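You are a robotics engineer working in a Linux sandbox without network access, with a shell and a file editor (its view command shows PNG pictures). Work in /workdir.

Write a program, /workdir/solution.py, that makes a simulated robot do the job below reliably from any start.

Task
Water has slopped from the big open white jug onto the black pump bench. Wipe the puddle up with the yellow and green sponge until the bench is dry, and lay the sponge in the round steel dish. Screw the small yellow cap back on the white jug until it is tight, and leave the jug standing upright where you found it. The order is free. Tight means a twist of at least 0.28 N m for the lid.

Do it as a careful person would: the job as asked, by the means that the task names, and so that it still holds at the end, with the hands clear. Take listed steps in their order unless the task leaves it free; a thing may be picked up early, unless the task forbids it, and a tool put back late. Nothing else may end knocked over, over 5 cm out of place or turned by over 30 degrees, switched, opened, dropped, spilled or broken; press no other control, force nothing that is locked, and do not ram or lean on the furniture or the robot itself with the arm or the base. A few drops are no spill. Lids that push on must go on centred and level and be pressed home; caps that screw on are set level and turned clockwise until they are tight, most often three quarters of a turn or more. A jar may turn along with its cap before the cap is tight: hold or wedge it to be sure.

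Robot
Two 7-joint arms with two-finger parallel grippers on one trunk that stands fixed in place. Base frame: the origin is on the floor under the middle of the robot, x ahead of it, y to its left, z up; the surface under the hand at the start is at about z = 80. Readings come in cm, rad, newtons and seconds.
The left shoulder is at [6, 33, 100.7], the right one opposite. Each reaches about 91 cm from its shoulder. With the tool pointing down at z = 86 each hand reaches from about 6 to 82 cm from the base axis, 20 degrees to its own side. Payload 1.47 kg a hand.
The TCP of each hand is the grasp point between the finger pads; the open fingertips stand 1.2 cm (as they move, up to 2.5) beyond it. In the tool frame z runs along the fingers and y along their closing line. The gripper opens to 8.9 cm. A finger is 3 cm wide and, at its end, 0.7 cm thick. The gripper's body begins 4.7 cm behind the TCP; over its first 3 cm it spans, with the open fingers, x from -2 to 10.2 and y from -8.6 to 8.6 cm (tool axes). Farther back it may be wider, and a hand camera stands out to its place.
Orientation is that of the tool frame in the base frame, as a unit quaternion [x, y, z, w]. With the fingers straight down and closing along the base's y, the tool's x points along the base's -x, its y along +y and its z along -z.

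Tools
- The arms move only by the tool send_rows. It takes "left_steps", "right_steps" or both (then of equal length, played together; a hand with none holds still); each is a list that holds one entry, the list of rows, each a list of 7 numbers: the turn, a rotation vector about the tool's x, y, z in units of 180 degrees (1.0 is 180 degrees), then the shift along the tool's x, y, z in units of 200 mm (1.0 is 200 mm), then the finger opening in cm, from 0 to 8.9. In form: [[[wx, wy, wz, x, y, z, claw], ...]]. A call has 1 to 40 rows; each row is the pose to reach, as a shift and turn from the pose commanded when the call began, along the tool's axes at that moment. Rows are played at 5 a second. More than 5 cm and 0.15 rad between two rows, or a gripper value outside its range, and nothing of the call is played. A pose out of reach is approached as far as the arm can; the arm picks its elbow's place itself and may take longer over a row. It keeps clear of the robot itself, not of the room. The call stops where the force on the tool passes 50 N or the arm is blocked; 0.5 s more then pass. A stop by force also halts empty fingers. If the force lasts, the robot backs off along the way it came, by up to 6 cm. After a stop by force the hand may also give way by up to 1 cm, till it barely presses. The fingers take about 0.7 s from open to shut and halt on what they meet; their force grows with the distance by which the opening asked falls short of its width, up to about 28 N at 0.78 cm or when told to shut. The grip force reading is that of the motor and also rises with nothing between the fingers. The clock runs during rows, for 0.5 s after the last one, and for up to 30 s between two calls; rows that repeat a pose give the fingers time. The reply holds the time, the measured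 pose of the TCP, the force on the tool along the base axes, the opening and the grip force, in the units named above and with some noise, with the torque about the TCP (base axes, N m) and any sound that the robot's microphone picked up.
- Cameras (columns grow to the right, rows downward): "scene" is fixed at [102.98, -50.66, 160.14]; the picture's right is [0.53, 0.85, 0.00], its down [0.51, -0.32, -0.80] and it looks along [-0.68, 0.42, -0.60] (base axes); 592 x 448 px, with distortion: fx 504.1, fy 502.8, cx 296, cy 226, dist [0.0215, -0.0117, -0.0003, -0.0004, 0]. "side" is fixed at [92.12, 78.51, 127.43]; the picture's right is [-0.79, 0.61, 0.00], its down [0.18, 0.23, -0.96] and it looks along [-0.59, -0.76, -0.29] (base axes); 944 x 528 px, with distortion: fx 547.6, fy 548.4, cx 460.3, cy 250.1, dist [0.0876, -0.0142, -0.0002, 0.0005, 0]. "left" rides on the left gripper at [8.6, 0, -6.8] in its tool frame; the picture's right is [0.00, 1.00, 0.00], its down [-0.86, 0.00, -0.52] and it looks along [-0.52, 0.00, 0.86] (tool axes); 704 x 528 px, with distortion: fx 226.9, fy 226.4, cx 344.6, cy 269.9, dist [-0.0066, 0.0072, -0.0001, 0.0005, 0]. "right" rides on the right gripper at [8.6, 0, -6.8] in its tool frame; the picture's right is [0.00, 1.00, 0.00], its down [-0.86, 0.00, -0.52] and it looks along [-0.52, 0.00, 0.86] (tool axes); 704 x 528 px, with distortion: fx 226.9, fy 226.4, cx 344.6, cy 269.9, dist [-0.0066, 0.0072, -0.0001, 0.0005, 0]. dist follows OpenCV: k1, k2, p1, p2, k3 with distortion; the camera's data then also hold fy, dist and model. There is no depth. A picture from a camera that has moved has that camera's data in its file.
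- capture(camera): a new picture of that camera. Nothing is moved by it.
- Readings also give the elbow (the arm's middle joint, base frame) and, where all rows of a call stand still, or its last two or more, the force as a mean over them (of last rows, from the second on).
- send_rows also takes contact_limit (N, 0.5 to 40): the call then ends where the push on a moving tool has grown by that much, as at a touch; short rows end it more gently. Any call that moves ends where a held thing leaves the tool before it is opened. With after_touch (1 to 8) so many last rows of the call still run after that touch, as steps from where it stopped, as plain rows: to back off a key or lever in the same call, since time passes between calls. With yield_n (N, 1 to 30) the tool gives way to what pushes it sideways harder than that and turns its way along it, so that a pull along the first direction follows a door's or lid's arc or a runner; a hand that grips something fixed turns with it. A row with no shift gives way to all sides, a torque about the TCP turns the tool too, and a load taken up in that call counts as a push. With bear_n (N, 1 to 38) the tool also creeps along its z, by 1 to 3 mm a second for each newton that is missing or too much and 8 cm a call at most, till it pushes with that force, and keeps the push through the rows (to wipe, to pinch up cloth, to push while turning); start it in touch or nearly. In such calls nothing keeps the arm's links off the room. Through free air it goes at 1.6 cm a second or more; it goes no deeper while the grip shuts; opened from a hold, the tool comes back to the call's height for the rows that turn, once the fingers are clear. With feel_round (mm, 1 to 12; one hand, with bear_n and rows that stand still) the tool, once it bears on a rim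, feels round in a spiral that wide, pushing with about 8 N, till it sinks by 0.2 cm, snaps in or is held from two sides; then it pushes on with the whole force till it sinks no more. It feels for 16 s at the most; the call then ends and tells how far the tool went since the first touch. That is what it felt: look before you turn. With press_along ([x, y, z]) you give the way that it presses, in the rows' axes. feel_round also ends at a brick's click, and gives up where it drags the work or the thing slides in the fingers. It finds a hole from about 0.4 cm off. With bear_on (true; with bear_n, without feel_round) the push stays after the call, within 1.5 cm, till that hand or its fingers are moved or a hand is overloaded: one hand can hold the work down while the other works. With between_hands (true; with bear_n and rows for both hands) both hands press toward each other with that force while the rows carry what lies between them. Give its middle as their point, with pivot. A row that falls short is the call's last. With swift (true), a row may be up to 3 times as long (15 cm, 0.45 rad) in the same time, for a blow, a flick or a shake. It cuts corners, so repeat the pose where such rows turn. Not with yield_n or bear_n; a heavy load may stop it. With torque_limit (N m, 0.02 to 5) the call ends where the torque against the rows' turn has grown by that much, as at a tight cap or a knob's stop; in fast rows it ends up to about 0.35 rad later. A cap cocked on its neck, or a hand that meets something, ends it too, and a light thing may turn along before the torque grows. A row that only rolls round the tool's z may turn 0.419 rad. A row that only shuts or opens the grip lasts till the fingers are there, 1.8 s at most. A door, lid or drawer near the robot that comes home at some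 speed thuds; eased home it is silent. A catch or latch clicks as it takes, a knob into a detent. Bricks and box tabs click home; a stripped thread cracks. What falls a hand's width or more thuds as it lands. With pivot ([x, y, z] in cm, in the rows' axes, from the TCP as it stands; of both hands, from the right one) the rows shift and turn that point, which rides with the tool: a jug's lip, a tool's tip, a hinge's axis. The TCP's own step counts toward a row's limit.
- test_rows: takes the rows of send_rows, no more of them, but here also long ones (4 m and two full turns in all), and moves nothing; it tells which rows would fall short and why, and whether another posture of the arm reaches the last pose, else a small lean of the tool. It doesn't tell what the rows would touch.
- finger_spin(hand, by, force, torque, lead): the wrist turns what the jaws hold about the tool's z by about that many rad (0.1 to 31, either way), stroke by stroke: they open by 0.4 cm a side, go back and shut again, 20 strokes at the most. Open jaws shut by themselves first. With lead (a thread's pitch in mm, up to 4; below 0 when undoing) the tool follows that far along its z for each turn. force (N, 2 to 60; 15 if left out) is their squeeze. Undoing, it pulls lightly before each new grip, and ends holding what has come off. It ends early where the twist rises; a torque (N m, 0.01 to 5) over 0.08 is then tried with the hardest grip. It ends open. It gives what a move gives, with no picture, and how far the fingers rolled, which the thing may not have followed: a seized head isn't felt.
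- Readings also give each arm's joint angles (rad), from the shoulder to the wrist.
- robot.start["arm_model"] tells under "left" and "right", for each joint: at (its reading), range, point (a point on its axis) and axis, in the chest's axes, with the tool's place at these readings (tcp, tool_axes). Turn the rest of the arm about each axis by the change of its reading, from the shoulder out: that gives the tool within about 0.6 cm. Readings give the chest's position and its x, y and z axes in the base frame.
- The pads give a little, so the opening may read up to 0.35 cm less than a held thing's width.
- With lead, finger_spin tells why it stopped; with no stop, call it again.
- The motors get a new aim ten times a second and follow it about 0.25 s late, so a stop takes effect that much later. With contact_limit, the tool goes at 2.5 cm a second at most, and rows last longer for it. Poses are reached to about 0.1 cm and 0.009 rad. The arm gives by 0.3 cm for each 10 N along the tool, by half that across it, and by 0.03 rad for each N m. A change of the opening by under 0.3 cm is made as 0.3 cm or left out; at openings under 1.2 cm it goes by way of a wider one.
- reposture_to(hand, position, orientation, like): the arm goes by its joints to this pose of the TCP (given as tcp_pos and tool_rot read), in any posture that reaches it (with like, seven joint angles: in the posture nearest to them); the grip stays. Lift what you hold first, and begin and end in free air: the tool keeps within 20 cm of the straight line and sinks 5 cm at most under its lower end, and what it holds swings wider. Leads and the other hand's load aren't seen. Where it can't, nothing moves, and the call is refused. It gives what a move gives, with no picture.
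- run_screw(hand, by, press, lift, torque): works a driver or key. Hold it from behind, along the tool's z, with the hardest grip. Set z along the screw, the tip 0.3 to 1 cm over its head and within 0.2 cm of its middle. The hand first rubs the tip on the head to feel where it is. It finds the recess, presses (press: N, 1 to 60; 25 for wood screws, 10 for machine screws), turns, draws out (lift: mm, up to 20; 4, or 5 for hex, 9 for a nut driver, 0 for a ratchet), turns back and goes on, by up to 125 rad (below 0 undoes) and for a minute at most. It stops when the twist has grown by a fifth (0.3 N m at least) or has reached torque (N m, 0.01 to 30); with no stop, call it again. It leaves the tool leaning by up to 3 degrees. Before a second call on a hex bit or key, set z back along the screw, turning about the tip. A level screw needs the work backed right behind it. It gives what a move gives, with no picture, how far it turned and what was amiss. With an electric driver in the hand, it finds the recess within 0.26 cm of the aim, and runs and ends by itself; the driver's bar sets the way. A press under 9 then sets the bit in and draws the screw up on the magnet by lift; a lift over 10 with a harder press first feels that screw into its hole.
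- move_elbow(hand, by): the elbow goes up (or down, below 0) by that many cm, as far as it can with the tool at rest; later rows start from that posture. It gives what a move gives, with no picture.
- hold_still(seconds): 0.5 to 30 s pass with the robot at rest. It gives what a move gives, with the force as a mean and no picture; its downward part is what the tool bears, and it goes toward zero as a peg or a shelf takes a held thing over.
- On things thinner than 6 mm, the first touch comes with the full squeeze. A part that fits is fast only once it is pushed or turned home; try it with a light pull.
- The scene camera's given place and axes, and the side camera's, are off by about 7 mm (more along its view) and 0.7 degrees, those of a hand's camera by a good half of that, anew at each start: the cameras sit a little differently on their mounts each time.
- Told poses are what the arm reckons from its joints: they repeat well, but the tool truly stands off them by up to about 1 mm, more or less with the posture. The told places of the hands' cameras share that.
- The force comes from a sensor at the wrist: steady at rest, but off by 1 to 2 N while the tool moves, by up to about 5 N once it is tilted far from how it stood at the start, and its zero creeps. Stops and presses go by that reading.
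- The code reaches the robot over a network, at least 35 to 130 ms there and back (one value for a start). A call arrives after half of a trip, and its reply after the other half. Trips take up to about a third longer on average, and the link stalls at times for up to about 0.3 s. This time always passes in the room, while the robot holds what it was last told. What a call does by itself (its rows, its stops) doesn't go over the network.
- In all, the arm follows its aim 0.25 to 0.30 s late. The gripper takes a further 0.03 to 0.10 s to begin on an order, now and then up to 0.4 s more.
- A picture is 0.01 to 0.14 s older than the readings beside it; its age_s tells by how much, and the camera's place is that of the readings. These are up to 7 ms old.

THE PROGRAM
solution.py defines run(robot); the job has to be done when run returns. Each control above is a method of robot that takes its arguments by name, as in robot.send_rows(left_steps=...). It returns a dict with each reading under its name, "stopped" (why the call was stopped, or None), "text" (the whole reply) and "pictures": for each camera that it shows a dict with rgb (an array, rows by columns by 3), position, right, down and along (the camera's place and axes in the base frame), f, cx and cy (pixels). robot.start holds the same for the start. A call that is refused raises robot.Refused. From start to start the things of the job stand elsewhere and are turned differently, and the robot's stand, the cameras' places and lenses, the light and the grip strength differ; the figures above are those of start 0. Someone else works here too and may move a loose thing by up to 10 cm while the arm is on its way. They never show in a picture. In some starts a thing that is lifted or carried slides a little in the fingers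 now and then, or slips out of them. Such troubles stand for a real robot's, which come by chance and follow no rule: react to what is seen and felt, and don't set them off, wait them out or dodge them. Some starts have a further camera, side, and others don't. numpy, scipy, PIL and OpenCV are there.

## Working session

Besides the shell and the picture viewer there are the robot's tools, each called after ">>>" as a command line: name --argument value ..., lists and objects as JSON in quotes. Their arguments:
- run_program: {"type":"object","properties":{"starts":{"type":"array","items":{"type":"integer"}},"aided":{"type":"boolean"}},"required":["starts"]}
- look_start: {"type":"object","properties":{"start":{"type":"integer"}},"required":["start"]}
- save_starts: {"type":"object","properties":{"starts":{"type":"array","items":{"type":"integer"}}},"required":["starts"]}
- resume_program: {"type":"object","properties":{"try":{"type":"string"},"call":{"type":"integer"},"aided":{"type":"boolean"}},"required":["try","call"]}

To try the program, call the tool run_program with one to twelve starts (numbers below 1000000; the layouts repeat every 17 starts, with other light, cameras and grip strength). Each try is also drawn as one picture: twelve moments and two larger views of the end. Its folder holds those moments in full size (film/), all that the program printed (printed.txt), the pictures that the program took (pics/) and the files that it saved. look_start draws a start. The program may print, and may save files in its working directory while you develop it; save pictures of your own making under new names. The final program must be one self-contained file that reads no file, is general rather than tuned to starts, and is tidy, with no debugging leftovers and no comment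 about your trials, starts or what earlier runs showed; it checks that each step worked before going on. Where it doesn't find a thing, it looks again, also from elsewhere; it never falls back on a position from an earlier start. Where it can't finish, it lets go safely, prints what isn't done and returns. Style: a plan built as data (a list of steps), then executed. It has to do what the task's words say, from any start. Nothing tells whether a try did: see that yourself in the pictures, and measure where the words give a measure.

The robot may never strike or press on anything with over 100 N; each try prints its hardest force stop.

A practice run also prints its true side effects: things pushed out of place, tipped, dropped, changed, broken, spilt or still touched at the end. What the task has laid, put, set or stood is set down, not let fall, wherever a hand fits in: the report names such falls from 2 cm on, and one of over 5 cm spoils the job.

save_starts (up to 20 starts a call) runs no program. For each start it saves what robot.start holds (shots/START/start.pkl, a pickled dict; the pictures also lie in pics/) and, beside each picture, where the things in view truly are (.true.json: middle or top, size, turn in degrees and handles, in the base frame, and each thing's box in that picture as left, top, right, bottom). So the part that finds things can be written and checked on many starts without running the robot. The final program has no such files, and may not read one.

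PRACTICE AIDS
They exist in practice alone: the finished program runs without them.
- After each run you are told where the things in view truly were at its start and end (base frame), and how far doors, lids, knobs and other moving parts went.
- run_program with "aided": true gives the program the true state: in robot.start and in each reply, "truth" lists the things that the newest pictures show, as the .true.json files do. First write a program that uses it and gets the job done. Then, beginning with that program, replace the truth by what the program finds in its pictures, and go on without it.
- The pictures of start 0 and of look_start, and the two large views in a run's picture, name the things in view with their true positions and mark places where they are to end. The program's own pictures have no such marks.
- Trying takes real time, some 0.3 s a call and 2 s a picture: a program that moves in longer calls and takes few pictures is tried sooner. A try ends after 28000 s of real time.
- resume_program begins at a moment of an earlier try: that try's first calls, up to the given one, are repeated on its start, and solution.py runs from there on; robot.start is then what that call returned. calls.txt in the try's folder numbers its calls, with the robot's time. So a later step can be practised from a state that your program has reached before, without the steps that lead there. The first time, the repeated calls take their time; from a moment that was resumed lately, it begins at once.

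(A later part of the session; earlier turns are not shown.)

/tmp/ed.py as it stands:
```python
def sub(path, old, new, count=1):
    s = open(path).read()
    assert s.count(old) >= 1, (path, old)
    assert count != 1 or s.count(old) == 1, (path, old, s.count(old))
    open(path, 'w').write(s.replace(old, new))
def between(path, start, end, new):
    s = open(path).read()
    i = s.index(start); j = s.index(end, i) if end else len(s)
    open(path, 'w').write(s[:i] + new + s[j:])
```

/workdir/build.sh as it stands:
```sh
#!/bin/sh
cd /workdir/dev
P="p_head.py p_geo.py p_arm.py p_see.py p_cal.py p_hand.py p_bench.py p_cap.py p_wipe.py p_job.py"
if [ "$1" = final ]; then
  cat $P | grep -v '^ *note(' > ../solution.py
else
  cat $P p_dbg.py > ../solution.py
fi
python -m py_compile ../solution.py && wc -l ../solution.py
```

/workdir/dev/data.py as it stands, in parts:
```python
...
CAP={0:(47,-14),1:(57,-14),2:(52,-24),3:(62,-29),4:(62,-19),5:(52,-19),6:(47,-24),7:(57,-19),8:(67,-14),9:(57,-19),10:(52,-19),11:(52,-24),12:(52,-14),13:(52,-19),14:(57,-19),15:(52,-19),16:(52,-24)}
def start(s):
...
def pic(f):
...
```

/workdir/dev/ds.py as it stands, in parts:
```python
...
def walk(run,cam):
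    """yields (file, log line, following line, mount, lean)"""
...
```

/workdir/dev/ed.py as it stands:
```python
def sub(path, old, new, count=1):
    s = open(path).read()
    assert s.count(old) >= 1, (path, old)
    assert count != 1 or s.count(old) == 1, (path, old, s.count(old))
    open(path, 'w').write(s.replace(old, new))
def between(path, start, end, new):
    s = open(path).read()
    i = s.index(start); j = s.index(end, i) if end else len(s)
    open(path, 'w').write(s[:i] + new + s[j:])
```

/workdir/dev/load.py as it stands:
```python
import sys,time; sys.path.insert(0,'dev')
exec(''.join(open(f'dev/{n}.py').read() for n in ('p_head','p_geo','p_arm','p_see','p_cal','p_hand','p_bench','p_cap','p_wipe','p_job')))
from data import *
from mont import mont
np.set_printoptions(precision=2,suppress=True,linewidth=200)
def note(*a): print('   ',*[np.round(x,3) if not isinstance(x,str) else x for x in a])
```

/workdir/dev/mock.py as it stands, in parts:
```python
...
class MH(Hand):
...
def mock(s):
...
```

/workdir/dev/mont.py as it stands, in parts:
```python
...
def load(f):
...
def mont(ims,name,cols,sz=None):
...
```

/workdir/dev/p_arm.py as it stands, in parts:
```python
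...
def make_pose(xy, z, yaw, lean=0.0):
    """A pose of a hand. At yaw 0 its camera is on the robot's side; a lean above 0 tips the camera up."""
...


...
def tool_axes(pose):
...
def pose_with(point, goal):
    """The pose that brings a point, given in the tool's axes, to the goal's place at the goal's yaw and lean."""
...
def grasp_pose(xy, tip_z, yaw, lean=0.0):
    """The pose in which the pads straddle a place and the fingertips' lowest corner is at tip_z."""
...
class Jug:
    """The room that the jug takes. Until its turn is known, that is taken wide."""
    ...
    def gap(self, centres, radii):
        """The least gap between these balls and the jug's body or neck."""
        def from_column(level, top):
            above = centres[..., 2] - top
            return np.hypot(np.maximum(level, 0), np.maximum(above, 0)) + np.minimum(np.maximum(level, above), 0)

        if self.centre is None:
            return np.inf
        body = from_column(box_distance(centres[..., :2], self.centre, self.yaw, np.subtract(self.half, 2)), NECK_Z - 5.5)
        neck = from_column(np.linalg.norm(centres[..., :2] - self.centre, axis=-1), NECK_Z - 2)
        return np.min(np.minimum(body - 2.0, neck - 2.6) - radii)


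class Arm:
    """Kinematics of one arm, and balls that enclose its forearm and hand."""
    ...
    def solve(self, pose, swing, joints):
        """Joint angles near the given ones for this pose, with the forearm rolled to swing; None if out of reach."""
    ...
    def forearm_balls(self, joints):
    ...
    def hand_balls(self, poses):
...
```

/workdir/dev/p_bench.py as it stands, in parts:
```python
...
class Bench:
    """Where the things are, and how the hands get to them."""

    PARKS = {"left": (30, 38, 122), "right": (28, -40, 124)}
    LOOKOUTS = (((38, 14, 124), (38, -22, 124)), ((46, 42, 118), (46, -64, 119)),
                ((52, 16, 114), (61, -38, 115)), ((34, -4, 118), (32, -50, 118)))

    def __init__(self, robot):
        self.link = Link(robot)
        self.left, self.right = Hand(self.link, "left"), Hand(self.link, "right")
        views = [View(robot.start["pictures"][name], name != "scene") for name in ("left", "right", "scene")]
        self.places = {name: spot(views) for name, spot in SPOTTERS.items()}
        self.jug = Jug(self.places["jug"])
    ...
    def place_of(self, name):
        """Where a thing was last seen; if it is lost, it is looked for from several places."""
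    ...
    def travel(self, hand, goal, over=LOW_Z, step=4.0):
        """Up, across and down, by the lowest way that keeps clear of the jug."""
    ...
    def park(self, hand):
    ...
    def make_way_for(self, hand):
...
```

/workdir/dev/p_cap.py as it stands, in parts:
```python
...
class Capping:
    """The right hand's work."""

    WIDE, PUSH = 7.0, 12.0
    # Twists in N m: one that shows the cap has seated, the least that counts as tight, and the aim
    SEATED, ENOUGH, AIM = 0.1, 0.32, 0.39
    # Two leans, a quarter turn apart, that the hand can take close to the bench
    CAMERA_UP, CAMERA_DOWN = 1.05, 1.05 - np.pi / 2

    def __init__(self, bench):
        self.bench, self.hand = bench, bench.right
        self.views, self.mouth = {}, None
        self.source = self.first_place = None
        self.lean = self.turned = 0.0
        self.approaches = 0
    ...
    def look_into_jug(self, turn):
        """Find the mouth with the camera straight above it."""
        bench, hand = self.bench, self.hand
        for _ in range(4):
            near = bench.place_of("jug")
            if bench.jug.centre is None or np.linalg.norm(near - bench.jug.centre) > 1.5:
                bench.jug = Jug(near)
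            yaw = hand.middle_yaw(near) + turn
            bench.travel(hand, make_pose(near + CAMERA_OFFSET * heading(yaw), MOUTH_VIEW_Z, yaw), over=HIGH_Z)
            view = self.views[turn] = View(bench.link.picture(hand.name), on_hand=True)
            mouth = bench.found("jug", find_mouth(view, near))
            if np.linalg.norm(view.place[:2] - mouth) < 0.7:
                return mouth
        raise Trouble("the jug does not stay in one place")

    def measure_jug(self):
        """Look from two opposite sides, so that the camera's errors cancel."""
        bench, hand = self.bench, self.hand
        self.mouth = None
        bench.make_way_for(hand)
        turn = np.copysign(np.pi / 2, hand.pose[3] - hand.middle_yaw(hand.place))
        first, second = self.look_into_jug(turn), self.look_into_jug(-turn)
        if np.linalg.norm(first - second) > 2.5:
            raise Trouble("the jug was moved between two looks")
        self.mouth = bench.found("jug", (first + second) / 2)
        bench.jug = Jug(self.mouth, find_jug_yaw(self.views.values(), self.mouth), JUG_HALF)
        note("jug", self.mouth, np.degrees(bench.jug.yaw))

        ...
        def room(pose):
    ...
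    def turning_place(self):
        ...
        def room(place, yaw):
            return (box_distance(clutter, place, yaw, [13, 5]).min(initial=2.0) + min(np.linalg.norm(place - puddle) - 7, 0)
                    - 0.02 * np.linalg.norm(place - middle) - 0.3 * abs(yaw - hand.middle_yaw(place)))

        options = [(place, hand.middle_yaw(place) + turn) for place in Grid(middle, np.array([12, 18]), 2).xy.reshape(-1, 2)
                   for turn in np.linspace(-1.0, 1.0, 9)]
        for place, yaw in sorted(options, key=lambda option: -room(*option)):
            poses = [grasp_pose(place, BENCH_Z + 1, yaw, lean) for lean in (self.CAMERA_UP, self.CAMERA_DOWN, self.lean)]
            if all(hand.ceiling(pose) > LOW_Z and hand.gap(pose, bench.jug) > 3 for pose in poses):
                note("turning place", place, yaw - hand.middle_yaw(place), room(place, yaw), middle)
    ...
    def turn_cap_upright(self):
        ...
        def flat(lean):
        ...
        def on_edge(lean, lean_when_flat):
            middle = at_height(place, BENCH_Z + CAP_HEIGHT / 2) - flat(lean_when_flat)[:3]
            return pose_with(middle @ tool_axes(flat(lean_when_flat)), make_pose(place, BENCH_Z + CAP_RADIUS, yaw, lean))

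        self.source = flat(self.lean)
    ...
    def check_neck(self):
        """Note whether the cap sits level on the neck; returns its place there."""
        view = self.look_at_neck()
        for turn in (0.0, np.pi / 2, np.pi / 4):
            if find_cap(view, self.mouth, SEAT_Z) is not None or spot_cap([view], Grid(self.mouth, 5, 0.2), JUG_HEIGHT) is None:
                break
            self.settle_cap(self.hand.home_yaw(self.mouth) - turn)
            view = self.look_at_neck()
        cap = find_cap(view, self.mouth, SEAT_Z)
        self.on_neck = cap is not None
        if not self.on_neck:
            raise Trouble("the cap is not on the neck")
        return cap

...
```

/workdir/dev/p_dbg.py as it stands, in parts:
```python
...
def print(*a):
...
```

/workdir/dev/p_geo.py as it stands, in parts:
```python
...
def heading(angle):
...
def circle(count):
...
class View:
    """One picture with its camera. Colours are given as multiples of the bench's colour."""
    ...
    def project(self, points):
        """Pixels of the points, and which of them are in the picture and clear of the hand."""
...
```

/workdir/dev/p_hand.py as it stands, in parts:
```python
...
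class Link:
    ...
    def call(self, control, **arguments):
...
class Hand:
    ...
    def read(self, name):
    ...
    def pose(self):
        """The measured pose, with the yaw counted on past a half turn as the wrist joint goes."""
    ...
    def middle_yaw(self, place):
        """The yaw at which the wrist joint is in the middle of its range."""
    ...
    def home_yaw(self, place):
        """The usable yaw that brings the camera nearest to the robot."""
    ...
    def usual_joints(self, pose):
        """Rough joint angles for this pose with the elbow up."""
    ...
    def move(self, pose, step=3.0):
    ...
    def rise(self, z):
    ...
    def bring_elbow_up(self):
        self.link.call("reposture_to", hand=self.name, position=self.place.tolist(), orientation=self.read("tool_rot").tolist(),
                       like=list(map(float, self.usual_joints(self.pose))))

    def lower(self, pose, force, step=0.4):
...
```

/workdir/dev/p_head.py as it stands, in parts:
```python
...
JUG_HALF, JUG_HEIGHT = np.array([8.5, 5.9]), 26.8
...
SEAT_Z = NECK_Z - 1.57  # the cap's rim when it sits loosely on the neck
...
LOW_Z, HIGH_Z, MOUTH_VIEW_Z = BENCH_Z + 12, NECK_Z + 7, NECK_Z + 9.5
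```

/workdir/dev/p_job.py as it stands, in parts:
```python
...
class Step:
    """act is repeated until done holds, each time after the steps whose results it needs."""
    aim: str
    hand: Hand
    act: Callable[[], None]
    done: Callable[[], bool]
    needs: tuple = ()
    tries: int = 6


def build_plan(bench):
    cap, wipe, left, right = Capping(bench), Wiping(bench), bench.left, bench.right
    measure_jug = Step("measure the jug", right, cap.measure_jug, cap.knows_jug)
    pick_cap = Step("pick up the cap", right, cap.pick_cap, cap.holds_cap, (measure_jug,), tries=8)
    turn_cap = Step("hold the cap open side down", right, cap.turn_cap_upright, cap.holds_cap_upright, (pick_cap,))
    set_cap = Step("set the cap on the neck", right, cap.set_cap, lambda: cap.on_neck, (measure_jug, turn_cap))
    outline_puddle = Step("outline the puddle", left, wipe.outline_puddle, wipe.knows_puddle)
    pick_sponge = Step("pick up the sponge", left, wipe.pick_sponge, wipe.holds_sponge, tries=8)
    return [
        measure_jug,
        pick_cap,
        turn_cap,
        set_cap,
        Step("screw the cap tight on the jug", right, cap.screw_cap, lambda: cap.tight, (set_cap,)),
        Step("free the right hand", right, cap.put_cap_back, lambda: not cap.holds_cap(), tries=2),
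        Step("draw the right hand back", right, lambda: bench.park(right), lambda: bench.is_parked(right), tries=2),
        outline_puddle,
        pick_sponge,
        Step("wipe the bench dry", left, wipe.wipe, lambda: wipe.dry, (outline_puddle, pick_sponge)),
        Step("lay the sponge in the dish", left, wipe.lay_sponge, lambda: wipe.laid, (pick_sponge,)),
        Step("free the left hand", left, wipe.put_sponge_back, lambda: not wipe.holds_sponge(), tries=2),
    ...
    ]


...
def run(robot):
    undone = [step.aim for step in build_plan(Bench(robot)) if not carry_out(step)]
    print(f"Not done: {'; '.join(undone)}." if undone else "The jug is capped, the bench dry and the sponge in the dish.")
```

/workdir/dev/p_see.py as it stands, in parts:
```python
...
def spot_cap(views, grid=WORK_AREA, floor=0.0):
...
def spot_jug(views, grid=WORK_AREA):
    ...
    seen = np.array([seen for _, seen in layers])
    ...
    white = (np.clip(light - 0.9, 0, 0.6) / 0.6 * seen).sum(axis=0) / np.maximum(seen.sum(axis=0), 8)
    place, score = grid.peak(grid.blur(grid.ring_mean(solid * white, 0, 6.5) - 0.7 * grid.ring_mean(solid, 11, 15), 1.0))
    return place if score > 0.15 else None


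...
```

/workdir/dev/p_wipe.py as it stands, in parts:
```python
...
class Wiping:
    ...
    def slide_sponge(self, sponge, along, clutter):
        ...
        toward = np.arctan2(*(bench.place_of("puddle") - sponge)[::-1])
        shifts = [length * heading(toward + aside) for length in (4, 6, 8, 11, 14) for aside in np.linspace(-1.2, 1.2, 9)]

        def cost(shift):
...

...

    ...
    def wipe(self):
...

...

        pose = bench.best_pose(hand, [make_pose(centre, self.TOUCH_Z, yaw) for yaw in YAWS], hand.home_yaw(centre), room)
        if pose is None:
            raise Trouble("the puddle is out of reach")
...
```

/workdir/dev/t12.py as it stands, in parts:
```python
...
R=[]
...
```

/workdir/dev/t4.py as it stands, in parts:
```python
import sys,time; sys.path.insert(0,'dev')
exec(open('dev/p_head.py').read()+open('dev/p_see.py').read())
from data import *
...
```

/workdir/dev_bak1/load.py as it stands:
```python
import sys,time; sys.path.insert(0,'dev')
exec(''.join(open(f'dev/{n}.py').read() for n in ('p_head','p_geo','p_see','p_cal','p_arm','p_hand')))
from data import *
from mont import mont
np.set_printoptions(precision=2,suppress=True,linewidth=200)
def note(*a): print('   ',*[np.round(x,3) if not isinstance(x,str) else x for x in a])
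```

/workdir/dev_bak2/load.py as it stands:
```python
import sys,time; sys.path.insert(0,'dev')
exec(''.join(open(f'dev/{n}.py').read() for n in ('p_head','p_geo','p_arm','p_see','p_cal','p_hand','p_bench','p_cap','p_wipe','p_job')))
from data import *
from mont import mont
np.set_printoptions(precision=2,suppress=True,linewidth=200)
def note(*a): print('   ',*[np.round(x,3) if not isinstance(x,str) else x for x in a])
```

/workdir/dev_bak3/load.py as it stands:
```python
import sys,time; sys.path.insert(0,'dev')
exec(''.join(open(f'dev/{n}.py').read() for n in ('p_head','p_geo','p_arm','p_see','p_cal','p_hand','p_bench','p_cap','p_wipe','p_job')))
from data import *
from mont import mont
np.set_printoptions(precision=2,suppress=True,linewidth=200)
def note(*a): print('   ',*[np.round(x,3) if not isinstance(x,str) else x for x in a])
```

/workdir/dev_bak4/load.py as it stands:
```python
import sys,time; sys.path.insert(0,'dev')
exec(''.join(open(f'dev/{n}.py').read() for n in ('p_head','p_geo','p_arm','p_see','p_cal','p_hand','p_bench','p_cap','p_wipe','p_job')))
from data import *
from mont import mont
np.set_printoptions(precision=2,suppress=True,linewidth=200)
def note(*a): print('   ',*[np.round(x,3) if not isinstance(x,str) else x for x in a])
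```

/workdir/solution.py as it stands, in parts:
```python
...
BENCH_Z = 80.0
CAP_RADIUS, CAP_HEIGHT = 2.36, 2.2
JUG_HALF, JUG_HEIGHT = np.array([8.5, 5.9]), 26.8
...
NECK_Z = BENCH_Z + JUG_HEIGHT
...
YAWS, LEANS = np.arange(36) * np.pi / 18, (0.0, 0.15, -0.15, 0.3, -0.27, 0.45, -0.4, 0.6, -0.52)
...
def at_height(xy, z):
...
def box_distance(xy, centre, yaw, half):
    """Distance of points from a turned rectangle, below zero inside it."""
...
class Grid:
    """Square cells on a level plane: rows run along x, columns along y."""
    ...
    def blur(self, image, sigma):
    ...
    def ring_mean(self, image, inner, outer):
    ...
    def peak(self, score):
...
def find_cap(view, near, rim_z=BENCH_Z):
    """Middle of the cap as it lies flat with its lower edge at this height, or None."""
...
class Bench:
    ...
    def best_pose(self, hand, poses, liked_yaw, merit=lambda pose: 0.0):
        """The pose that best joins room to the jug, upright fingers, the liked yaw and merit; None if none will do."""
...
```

View /tmp/v2.png

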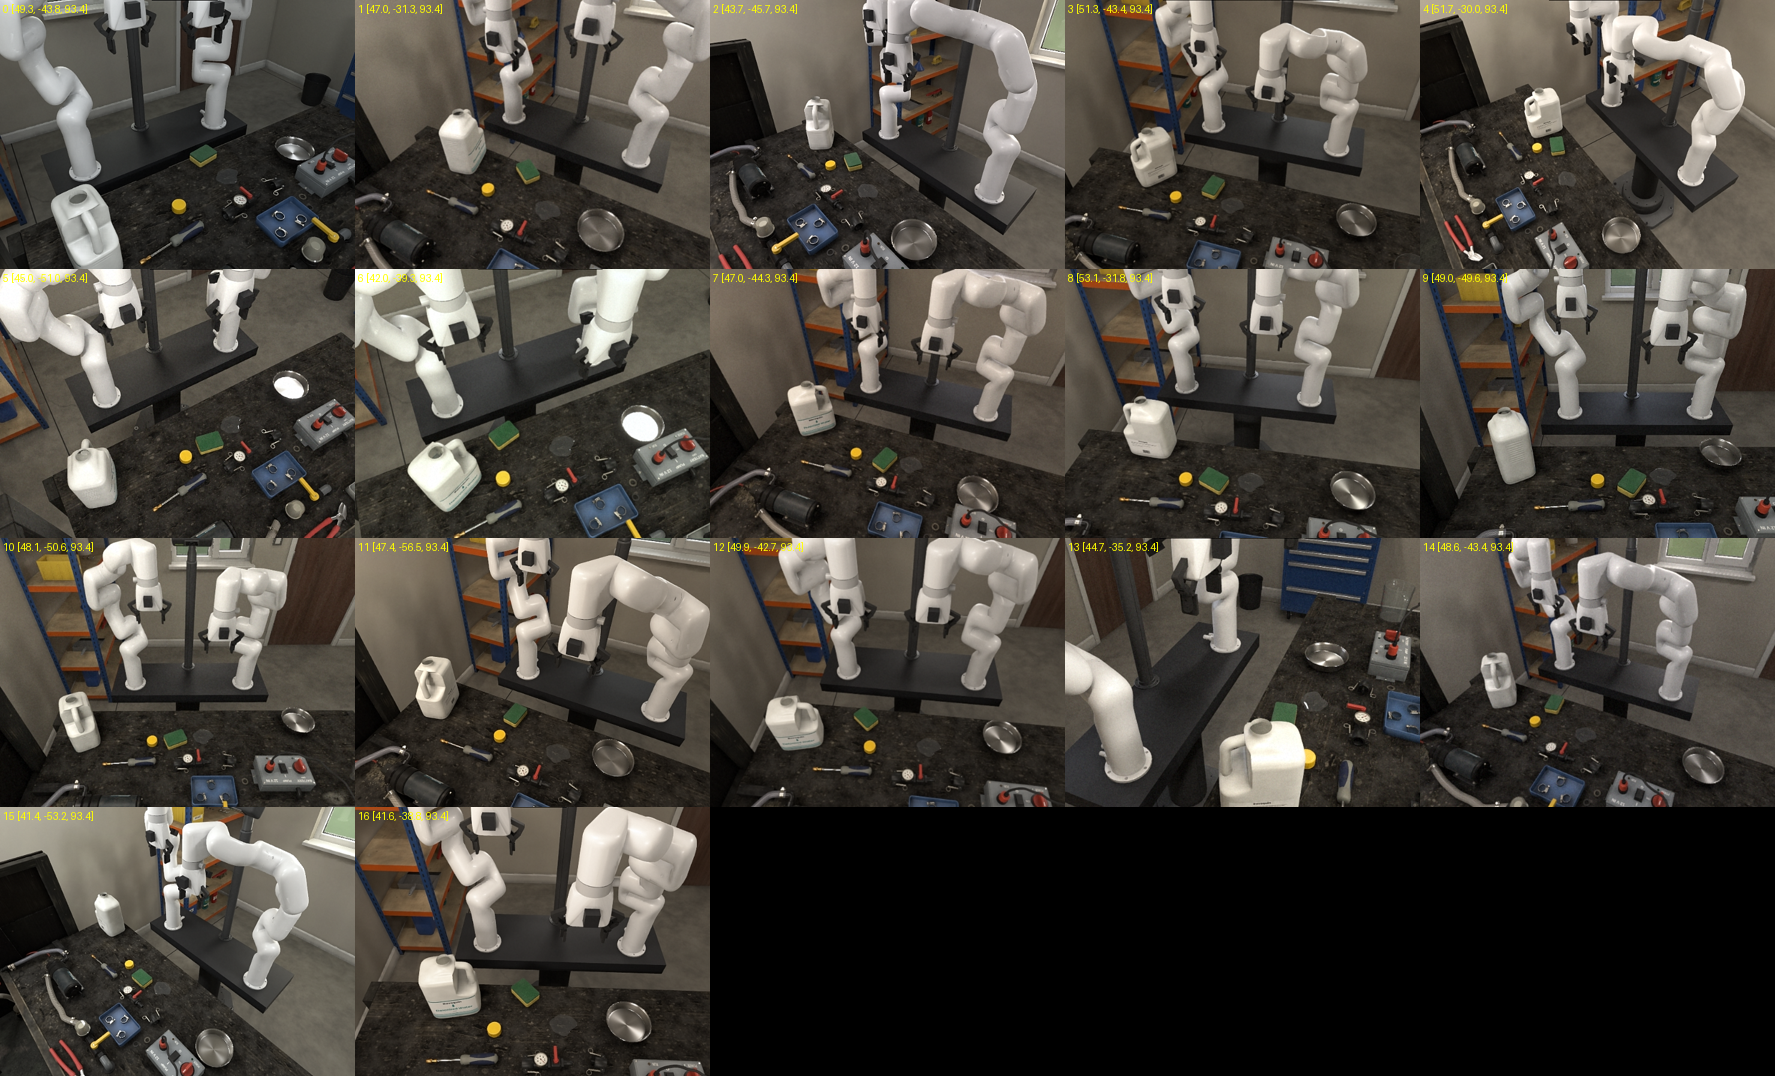

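```bash
cd /workdir && python - <<'EOF'
import sys; sys.path.insert(0,'dev')
exec(open('dev/load.py').read())
# draw a candidate box into several pictures of start 51
run='runs/026_start51/pics/'
out=[]
def draw(p,on_hand,cap):
    v=View(p,False); im=np.clip(p['rgb'][:,:,::-1].astype(float)*1.0,0,255)
    im=(255*(im/255)**0.6).astype(np.uint8).copy()
    x0,y0,z1=cap[0]+4.5,cap[1]-48,126
    def line(a,b,c):
        P=np.linspace(a,b,60); px,seen=v.project(P)
        for q,s in zip(px,seen):
            if s or on_hand: cv2.circle(im,tuple(np.round(q).astype(int)),1,c,-1)
    line([x0,y0,80],[x0,y0,z1],(0,255,0)); line([x0,y0,z1],[x0+50,y0,z1],(0,0,255)); line([x0,y0,80],[x0+50,y0,80],(255,255,0))
    line([x0,y0,z1],[x0,y0-5,z1],(255,0,255))
    return im
for f,h in (('000_side',0),('000_scene',0),('067_right',1),('140_right',1)):
    out.append(draw(pic(run+f+'.png'),h,(47,-14)))
for s in (2,15):
    d,th=start(s); out.append(draw(d['pictures']['scene'],0,CAP[s]))
mont(out,'/tmp/v3.png',3,(640,460))
EOF
```

```text
(no output)
```

View /tmp/v3.png

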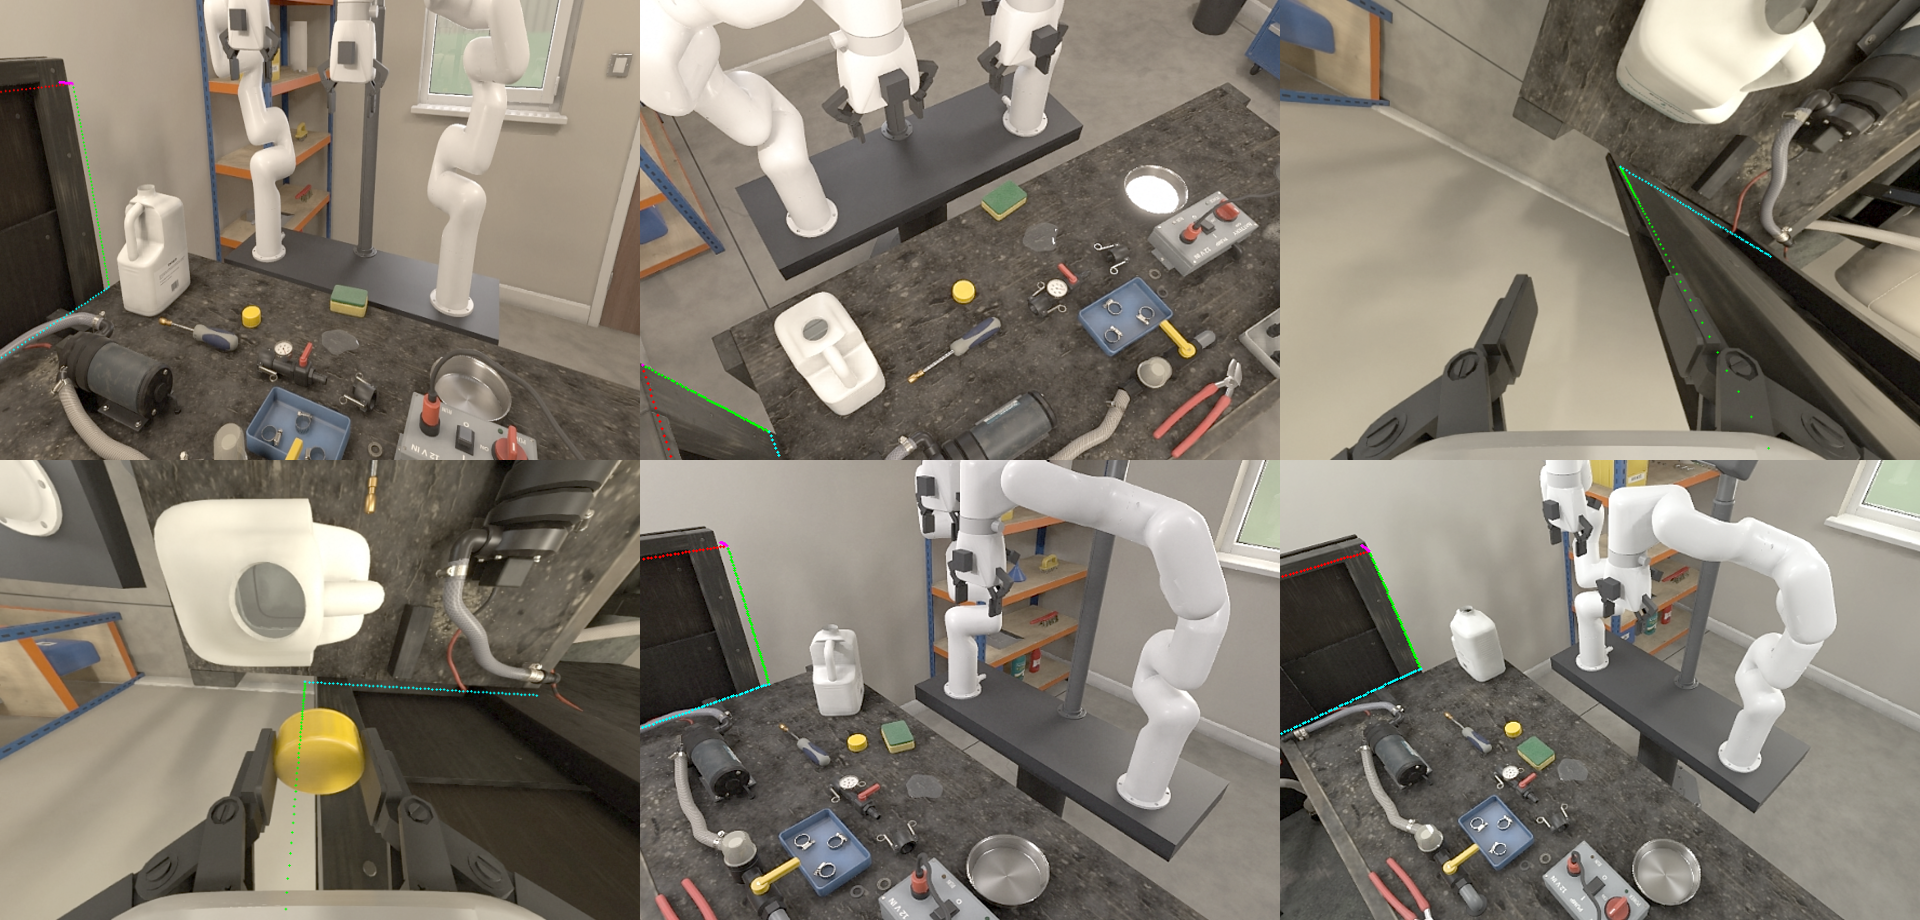

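```bash
cd /workdir && cat dev/mock.py dev/t19.py
```

```text
exec(open('dev/load.py').read())
def note(*a): pass
class Fake:
    class Refused(Exception): pass
def make(s):
    d,th=start(s); r=Fake(); r.start=d
    b=Bench.__new__(Bench); b.link=Link(r); b.left,b.right=Hand(b.link,'left'),Hand(b.link,'right')
    return b,th
class MH(Hand):
    pose=property(lambda self:self.p.copy()); place=property(lambda self:self.p[:3].copy())
    def follow(self,poses):
        allp=np.vstack([self.p,poses]); dp=np.diff(allp,axis=0)
        assert np.linalg.norm(dp[:,:3],axis=1).max()<5 and np.linalg.norm(dp[:,3:],axis=1).max()<.15
        self.worst=min(self.worst,min(self.gap(p,self.true) for p in poses[::2]))
        self.rows+=len(poses); self.p=poses[-1].copy()
def mock(s):
    b,th=make(s)
    for n in ('left','right'):
        h=getattr(b,n); p=h.pose; h.__class__=MH; h.p=p; h.worst=99; h.rows=0
    return b,th
exec(open('dev/mock.py').read())
rng=np.random.default_rng(int(sys.argv[1])); N=int(sys.argv[2])
for s in range(17):
  for k in range(N):
    b,th=mock(s); J=th['water jug']; jug=np.array(J['centre'][:2]); jy=np.radians(J['yaw']); cap=np.array(CAP[s],float); sp=np.array(th['sponge']['centre'][:2]); al=spyaw(th['sponge'])
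    what='-'
    if N>1:
        sh=heading(rng.uniform(0,7))*rng.uniform(5,10); what=rng.choice(['jug','cap','cap','sp'])
        if what=='jug': jug=jug+sh
        if what=='cap': cap=cap+sh
        if what=='sp': sp=sp+sh
        if box_distance(cap,jug,jy,JUG_HALF)<3.4 or box_distance(sp,jug,jy,JUG_HALF)<6: continue
    b.jug=Jug(jug,jy,JUG_HALF); R,L=b.right,b.left; R.true=L.true=b.jug; b.places=dict(cap=cap,jug=jug,sponge=sp,dish=np.array(th['steel parts dish']['centre'][:2]))
    C=Capping(b); W=Wiping(b); t=time.time(); msg=''
    def view(turn):
        yaw=R.middle_yaw(jug)+turn; b.travel(R,make_pose(jug+8.6*heading(yaw),MOUTH_VIEW_Z,yaw),over=HIGH_Z)
    R.look=L.look=lambda:None
    try:
        b.make_way_for(R); view(np.pi/2); view(-np.pi/2); b.survey(R,'cap',np.pi/2)
        g=C.grasp_for(cap,np.zeros((0,2)),np.pi/2); b.travel(R,raised(g,6.5)); R.move(g); R.rise(LOW_Z); view(np.pi/2*np.sign(g[3]-R.middle_yaw(g)))
        msg+='cap turn %.2f lean %.2f gap %.1f viewz %.1f'%(g[3]-R.middle_yaw(g),g[4],R.gap(g,b.jug),R.p[2])
        b.survey(L,'sponge',-2.75); g=W.grasp_for(sp,al)
        if g is None: msg+=' SLIDE'
        else: b.travel(L,raised(g,7),over=g[2]+7); L.move(g)
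    except Trouble as e: msg+=' TROUBLE '+str(e)
    if N==1 or 'TROUBLE' in msg or min(R.worst,L.worst)<1.5: print(s,what,cap,jug,msg,'worst %.1f %.1f rows %d %d t %.1f'%(R.worst,L.worst,R.rows,L.rows,time.time()-t))
```

```bash
cd /workdir && cat > /tmp/edit2.py <<'EOF'
import sys; sys.path.insert(0,'dev')
from ed import sub
sub('dev/p_cap.py','''        turn = np.copysign(np.pi / 2, hand.pose[3] - hand.middle_yaw(hand.place))
        first, second = self.look_into_jug(turn), self.look_into_jug(-turn)
''','''        wrist = hand.pose[3] - hand.middle_yaw(hand.place)
        first, second = map(self.look_into_jug, sorted(self.VIEW_TURNS, key=lambda turn: abs(turn - wrist)))
''')
sub('dev/p_cap.py','''    # Two leans, a quarter turn apart''','''    # Turns of the wrist for two opposite looks into the jug, with the hand away from the board at the bench's end
    VIEW_TURNS = (1.0, 1.0 - np.pi)
    # Two leans, a quarter turn apart''')
sub('dev/p_cap.py','''            near = bench.place_of("jug")
''','''            near, bench.places["jug"] = bench.place_of("jug"), None
''')
sub('dev/p_bench.py','(46, -64, 119)','(36, -64, 120)')
EOF
python /tmp/edit2.py && cat > dev/t40.py <<'EOF'
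exec(open('dev/mock.py').read())
def board_gap(h,p,s):
    x0,y0=CAP[s][0]+5.5,CAP[s][1]-47
    def g(c,r):
        d=np.stack([x0-c[:,0],np.maximum(c[:,1]-y0,y0-6-c[:,1]),c[:,2]-129.5],1)
        return (np.linalg.norm(np.maximum(d,0),axis=1)-r).min()
    out=g(*h.arm.hand_balls(p))
    for sw in Arm.SWINGS:
        j=h.arm.solve(p,sw,h.usual_joints(p))
        if j is not None: out=min(out,g(*h.arm.forearm_balls(j)))
    return out
for s in range(17):
    b,th=mock(s); J=th['water jug']; jug=np.array(J['centre'][:2]); jy=np.radians(J['yaw']); cap=np.array(CAP[s],float)
    b.jug=Jug(jug,jy,JUG_HALF); R,L=b.right,b.left; R.true=L.true=b.jug
    log=[]
    def follow(poses,f=MH.follow): log.extend(poses); f(R,poses)
    R.follow=follow
    def seg(name):
        r='%s %.1f'%(name,min(board_gap(R,p,s) for p in log)); log.clear(); return r
    def view(turn):
        yaw=R.middle_yaw(jug)+turn; b.travel(R,make_pose(jug+8.6*heading(yaw),MOUTH_VIEW_Z,yaw),over=HIGH_Z)
    out=[]
    b.make_way_for(R)
    view(np.pi/2); view(-np.pi/2); out.append(seg('old'))
    b.park(R); log.clear(); view(1.0); view(1-np.pi); out.append(seg('new')+' z %.1f'%R.p[2])
    b.park(R); log.clear()
    R.p=grasp_pose(jug,SEAT_Z+.3,R.home_yaw(jug)); R.move(R.p-[0,0,0,5.3,0]); out.append(seg('screw'))
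    R.rise(MOUTH_VIEW_Z); b.park(R); out.append(seg('park'))
    for k,(l,r) in enumerate(b.LOOKOUTS):
        r=np.array(r,float); b.travel(R,make_pose(r,r[2],R.home_yaw(r)),over=HIGH_Z); b.park(R); out.append(seg('L%d'%k))
    print(s,*out,sep=' | ')
EOF
python dev/t40.py
```

```text
0 | old 4.5 | new 6.2 z 116.3 | screw 5.7 | park 9.0 | L0 25.9 | L1 8.3 | L2 14.9 | L3 17.1
1 | old 20.0 | new 21.6 z 116.3 | screw 21.7 | park 22.7 | L0 34.0 | L1 18.3 | L2 15.6 | L3 26.5
2 | old 16.1 | new 17.2 z 116.3 | screw 17.0 | park 20.4 | L0 36.4 | L1 15.8 | L2 25.1 | L3 26.5
3 | old 23.3 | new 25.1 z 116.3 | screw 24.6 | park 27.8 | L0 47.0 | L1 27.0 | L2 31.4 | L3 37.5
4 | old 25.1 | new 26.9 z 116.3 | screw 27.5 | park 28.4 | L0 40.8 | L1 23.7 | L2 21.9 | L3 32.8
5 | old 8.8 | new 7.8 z 116.3 | screw 7.7 | park 12.1 | L0 32.9 | L1 13.9 | L2 20.1 | L3 23.8
6 | old 20.3 | new 21.8 z 116.3 | screw 21.6 | park 23.0 | L0 33.2 | L1 11.7 | L2 24.8 | L3 22.7
7 | old 14.2 | new 14.9 z 116.3 | screw 14.9 | park 18.4 | L0 36.8 | L1 18.7 | L2 20.5 | L3 28.2
8 | old 22.0 | new 23.9 z 116.3 | screw 23.3 | park 26.5 | L0 42.6 | L1 28.3 | L2 19.8 | L3 35.7
9 | old 10.0 | new 9.5 z 116.3 | screw 9.5 | park 13.5 | L0 36.8 | L1 18.7 | L2 20.5 | L3 28.2
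10 | old 6.2 | new 6.3 z 116.3 | screw 6.2 | park 10.0 | L0 32.9 | L1 13.9 | L2 20.1 | L3 23.8
11 | old 7.0 | new 6.0 z 116.3 | screw 5.9 | park 10.3 | L0 36.4 | L1 15.8 | L2 25.1 | L3 26.5
12 | old 6.7 | new 8.9 z 116.3 | screw 8.0 | park 11.2 | L0 29.8 | L1 13.3 | L2 15.1 | L3 21.7
13 | old 19.9 | new 21.5 z 116.3 | screw 21.6 | park 22.6 | L0 32.9 | L1 13.9 | L2 20.1 | L3 23.8
14 | old 13.7 | new 15.0 z 116.3 | screw 14.7 | park 18.1 | L0 36.8 | L1 18.7 | L2 20.5 | L3 28.2
15 | old 8.9 | new 9.7 z 116.3 | screw 8.8 | park 14.0 | L0 32.9 | L1 13.9 | L2 20.1 | L3 23.8
16 | old 22.8 | new 24.8 z 116.3 | screw 24.1 | park 25.9 | L0 36.4 | L1 15.8 | L2 25.1 | L3 26.5
```

```bash
cd /workdir && cat > /tmp/edit3.py <<'EOF'
import sys; sys.path.insert(0,'dev')
from ed import sub
sub('dev/p_job.py','cap.holds_cap, (measure_jug,), tries=8)','cap.holds_cap, (measure_jug,), tries=16)')
sub('dev/p_job.py','wipe.holds_sponge, tries=8)','wipe.holds_sponge, tries=12)')
sub('dev/p_job.py','    tries: int = 6','    tries: int = 8')
EOF
python /tmp/edit3.py && ./build.sh final && (python -m pyflakes solution.py || python -m flake8 --version || echo nolint); awk 'length>120{print NR": "length}' solution.py; grep -n -B3 -A1 '^# -----' solution.py | cut -c1-80 | head -80
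```

```text
1421 ../solution.py
nolint
217: 122
350: 121
743: 128
1013: 124
1016: 124
1019: 121
1035: 121
1111: 128
1230: 122
1304: 121
1421: 122
39-LOW_Z, HIGH_Z, MOUTH_VIEW_Z = BENCH_Z + 12, NECK_Z + 7, NECK_Z + 9.5
40-
41-
42:# ---------------------------------------------------------------- geometry a
43-
--
159-
160-
161-
162:# ---------------------------------------------------------------- poses and
163-
--
267-
268-    def hand_balls(self, poses):
269-        return poses[..., None, :3] + self.HAND[:, :3] @ np.swapaxes(tool_ax
270:# ---------------------------------------------------------------- finding t
271-
--
361-SPOTTERS = {"jug": spot_jug, "cap": spot_cap, "sponge": spot_sponge, "puddle
362-
363-
364:# ---------------------------------------------------------------- measuring
365-
--
599-    return grid.xy[ndimage.binary_opening((looks_wet(rgb) | glint | ~seen) &
600-
601-
602:# ---------------------------------------------------------------- moving
603-
--
766-        self.mount = fit_mount(views, centre, self.mount)
767-
768-
769:# ---------------------------------------------------------------- the bench
770-
--
876-        return hand.look()
877-
878-
879:# ---------------------------------------------------------------- capping t
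880-
--
1174-            raise Trouble("the cap is not to be seen on the jug")
1175-
1176-
1177:# ---------------------------------------------------------------- wiping
1178-
--
1356-        self.hand.grip(7.5)
1357-
1358-
1359:# ---------------------------------------------------------------- the plan
1360-
python3.13: No module named pyflakes
python3.13: No module named flake8
```

```bash
cd /workdir && cat > /tmp/edit4.py <<'EOF'
import sys,re; sys.path.insert(0,'dev')
from ed import sub
# even spacing between the parts
for k,n in enumerate('p_head p_geo p_arm p_see p_cal p_hand p_bench p_cap p_wipe p_job'.split()):
    t=open(f'dev/{n}.py').read().strip('\n')+'\n'
    open(f'dev/{n}.py','w').write(('\n\n' if k else '')+t)
sub('dev/p_arm.py','''        body = from_column(box_distance(centres[..., :2], self.centre, self.yaw, np.subtract(self.half, 2)), NECK_Z - 5.5)
        neck = from_column(np.linalg.norm(centres[..., :2] - self.centre, axis=-1), NECK_Z - 2)
''','''        xy = centres[..., :2]
        body = from_column(box_distance(xy, self.centre, self.yaw, np.subtract(self.half, 2)), NECK_Z - 5.5)
        neck = from_column(np.linalg.norm(xy - self.centre, axis=-1), NECK_Z - 2)
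''')
sub('dev/p_see.py','''    place, score = grid.peak(grid.blur(grid.ring_mean(solid * white, 0, 6.5) - 0.7 * grid.ring_mean(solid, 11, 15), 1.0))
''','''    column = grid.ring_mean(solid * white, 0, 6.5) - 0.7 * grid.ring_mean(solid, 11, 15)
    place, score = grid.peak(grid.blur(column, 1.0))
''')
sub('dev/p_hand.py','''        self.link.call("reposture_to", hand=self.name, position=self.place.tolist(), orientation=self.read("tool_rot").tolist(),
                       like=list(map(float, self.usual_joints(self.pose))))
''','''        self.link.call("reposture_to", hand=self.name, position=self.place.tolist(),
                       orientation=self.read("tool_rot").tolist(), like=list(map(float, self.usual_joints(self.pose))))
''')
sub('dev/p_cap.py','''            return (box_distance(clutter, place, yaw, [13, 5]).min(initial=2.0) + min(np.linalg.norm(place - puddle) - 7, 0)
                    - 0.02 * np.linalg.norm(place - middle) - 0.3 * abs(yaw - hand.middle_yaw(place)))

        options = [(place, hand.middle_yaw(place) + turn) for place in Grid(middle, np.array([12, 18]), 2).xy.reshape(-1, 2)
                   for turn in np.linspace(-1.0, 1.0, 9)]
        for place, yaw in sorted(options, key=lambda option: -room(*option)):
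            poses = [grasp_pose(place, BENCH_Z + 1, yaw, lean) for lean in (self.CAMERA_UP, self.CAMERA_DOWN, self.lean)]
''','''            free = box_distance(clutter, place, yaw, [13, 5]).min(initial=2.0)
            dry = min(np.linalg.norm(place - puddle) - 7, 0)
            return free + dry - 0.02 * np.linalg.norm(place - middle) - 0.3 * abs(yaw - hand.middle_yaw(place))

        places = Grid(middle, np.array([12, 18]), 2).xy.reshape(-1, 2)
        options = [(place, hand.middle_yaw(place) + turn) for place in places for turn in np.linspace(-1.0, 1.0, 9)]
        for place, yaw in sorted(options, key=lambda option: -room(*option)):
            poses = [grasp_pose(place, BENCH_Z + 1, yaw, lean)
                     for lean in (self.CAMERA_UP, self.CAMERA_DOWN, self.lean)]
''')
sub('dev/p_cap.py','''            middle = at_height(place, BENCH_Z + CAP_HEIGHT / 2) - flat(lean_when_flat)[:3]
            return pose_with(middle @ tool_axes(flat(lean_when_flat)), make_pose(place, BENCH_Z + CAP_RADIUS, yaw, lean))
''','''            grasp = flat(lean_when_flat)
            middle = (at_height(place, BENCH_Z + CAP_HEIGHT / 2) - grasp[:3]) @ tool_axes(grasp)
            return pose_with(middle, make_pose(place, BENCH_Z + CAP_RADIUS, yaw, lean))
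''')
sub('dev/p_cap.py','''            if find_cap(view, self.mouth, SEAT_Z) is not None or spot_cap([view], Grid(self.mouth, 5, 0.2), JUG_HEIGHT) is None:
                break
''','''            sits_level = find_cap(view, self.mouth, SEAT_Z) is not None
            if sits_level or spot_cap([view], Grid(self.mouth, 5, 0.2), JUG_HEIGHT) is None:
                break
''')
sub('dev/p_wipe.py','''        shifts = [length * heading(toward + aside) for length in (4, 6, 8, 11, 14) for aside in np.linspace(-1.2, 1.2, 9)]
''','''        shifts = [length * way for length in (4, 6, 8, 11, 14) for way in heading(toward + np.linspace(-1.2, 1.2, 9))]
''')
sub('dev/p_wipe.py','''        pose = bench.best_pose(hand, [make_pose(centre, self.TOUCH_Z, yaw) for yaw in YAWS], hand.home_yaw(centre), room)
''','''        poses = [make_pose(centre, self.TOUCH_Z, yaw) for yaw in YAWS]
        pose = bench.best_pose(hand, poses, hand.home_yaw(centre), room)
''')
sub('dev/p_job.py','''    print(f"Not done: {'; '.join(undone)}." if undone else "The jug is capped, the bench dry and the sponge in the dish.")
''','''    if undone:
        print(f"Not done: {'; '.join(undone)}.")
    else:
        print("The jug is capped, the bench is dry and the sponge lies in the dish.")
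''')
EOF
python /tmp/edit4.py && ./build.sh final && awk 'length>120{print NR": "length}' solution.py; python - <<'EOF'
import ast,re
src=open('/workdir/solution.py').read(); t=ast.parse(src)
# unused module-level names, attributes, locals
names=[n.name for n in t.body if isinstance(n,(ast.FunctionDef,ast.ClassDef))]
for n in t.body:
    if isinstance(n,ast.Assign): names+=[x.id for x in ast.walk(n) if isinstance(x,ast.Name) and isinstance(x.ctx,ast.Store)]
    if isinstance(n,(ast.Import,ast.ImportFrom)): names+=[a.asname or a.name for a in n.names]
    if isinstance(n,ast.ClassDef):
        for m in n.body:
            if isinstance(m,ast.FunctionDef): names.append(m.name)
            if isinstance(m,ast.Assign): names+=[x.id for x in ast.walk(m) if isinstance(x,ast.Name) and isinstance(x.ctx,ast.Store)]
for n in names:
    if len(re.findall(r'\b'+n+r'\b',src))<2: print('unused',n)
st={x.attr for x in ast.walk(t) if isinstance(x,ast.Attribute) and isinstance(x.ctx,ast.Store)}
ld={x.attr for x in ast.walk(t) if isinstance(x,ast.Attribute) and isinstance(x.ctx,ast.Load)}
print('attrs never read',st-ld)
for f in ast.walk(t):
    if isinstance(f,ast.FunctionDef):
        s={x.id for x in ast.walk(f) if isinstance(x,ast.Name) and isinstance(x.ctx,ast.Store)}|{a.arg for a in f.args.args}
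        l={x.id for x in ast.walk(f) if isinstance(x,ast.Name) and isinstance(x.ctx,ast.Load)}
        if s-l-{'_','self'}: print(f.name,s-l-{'_'})
print('note' in src)
EOF
./build.sh
```

```text
1431 ../solution.py
attrs never read set()
True
1496 ../solution.py
```

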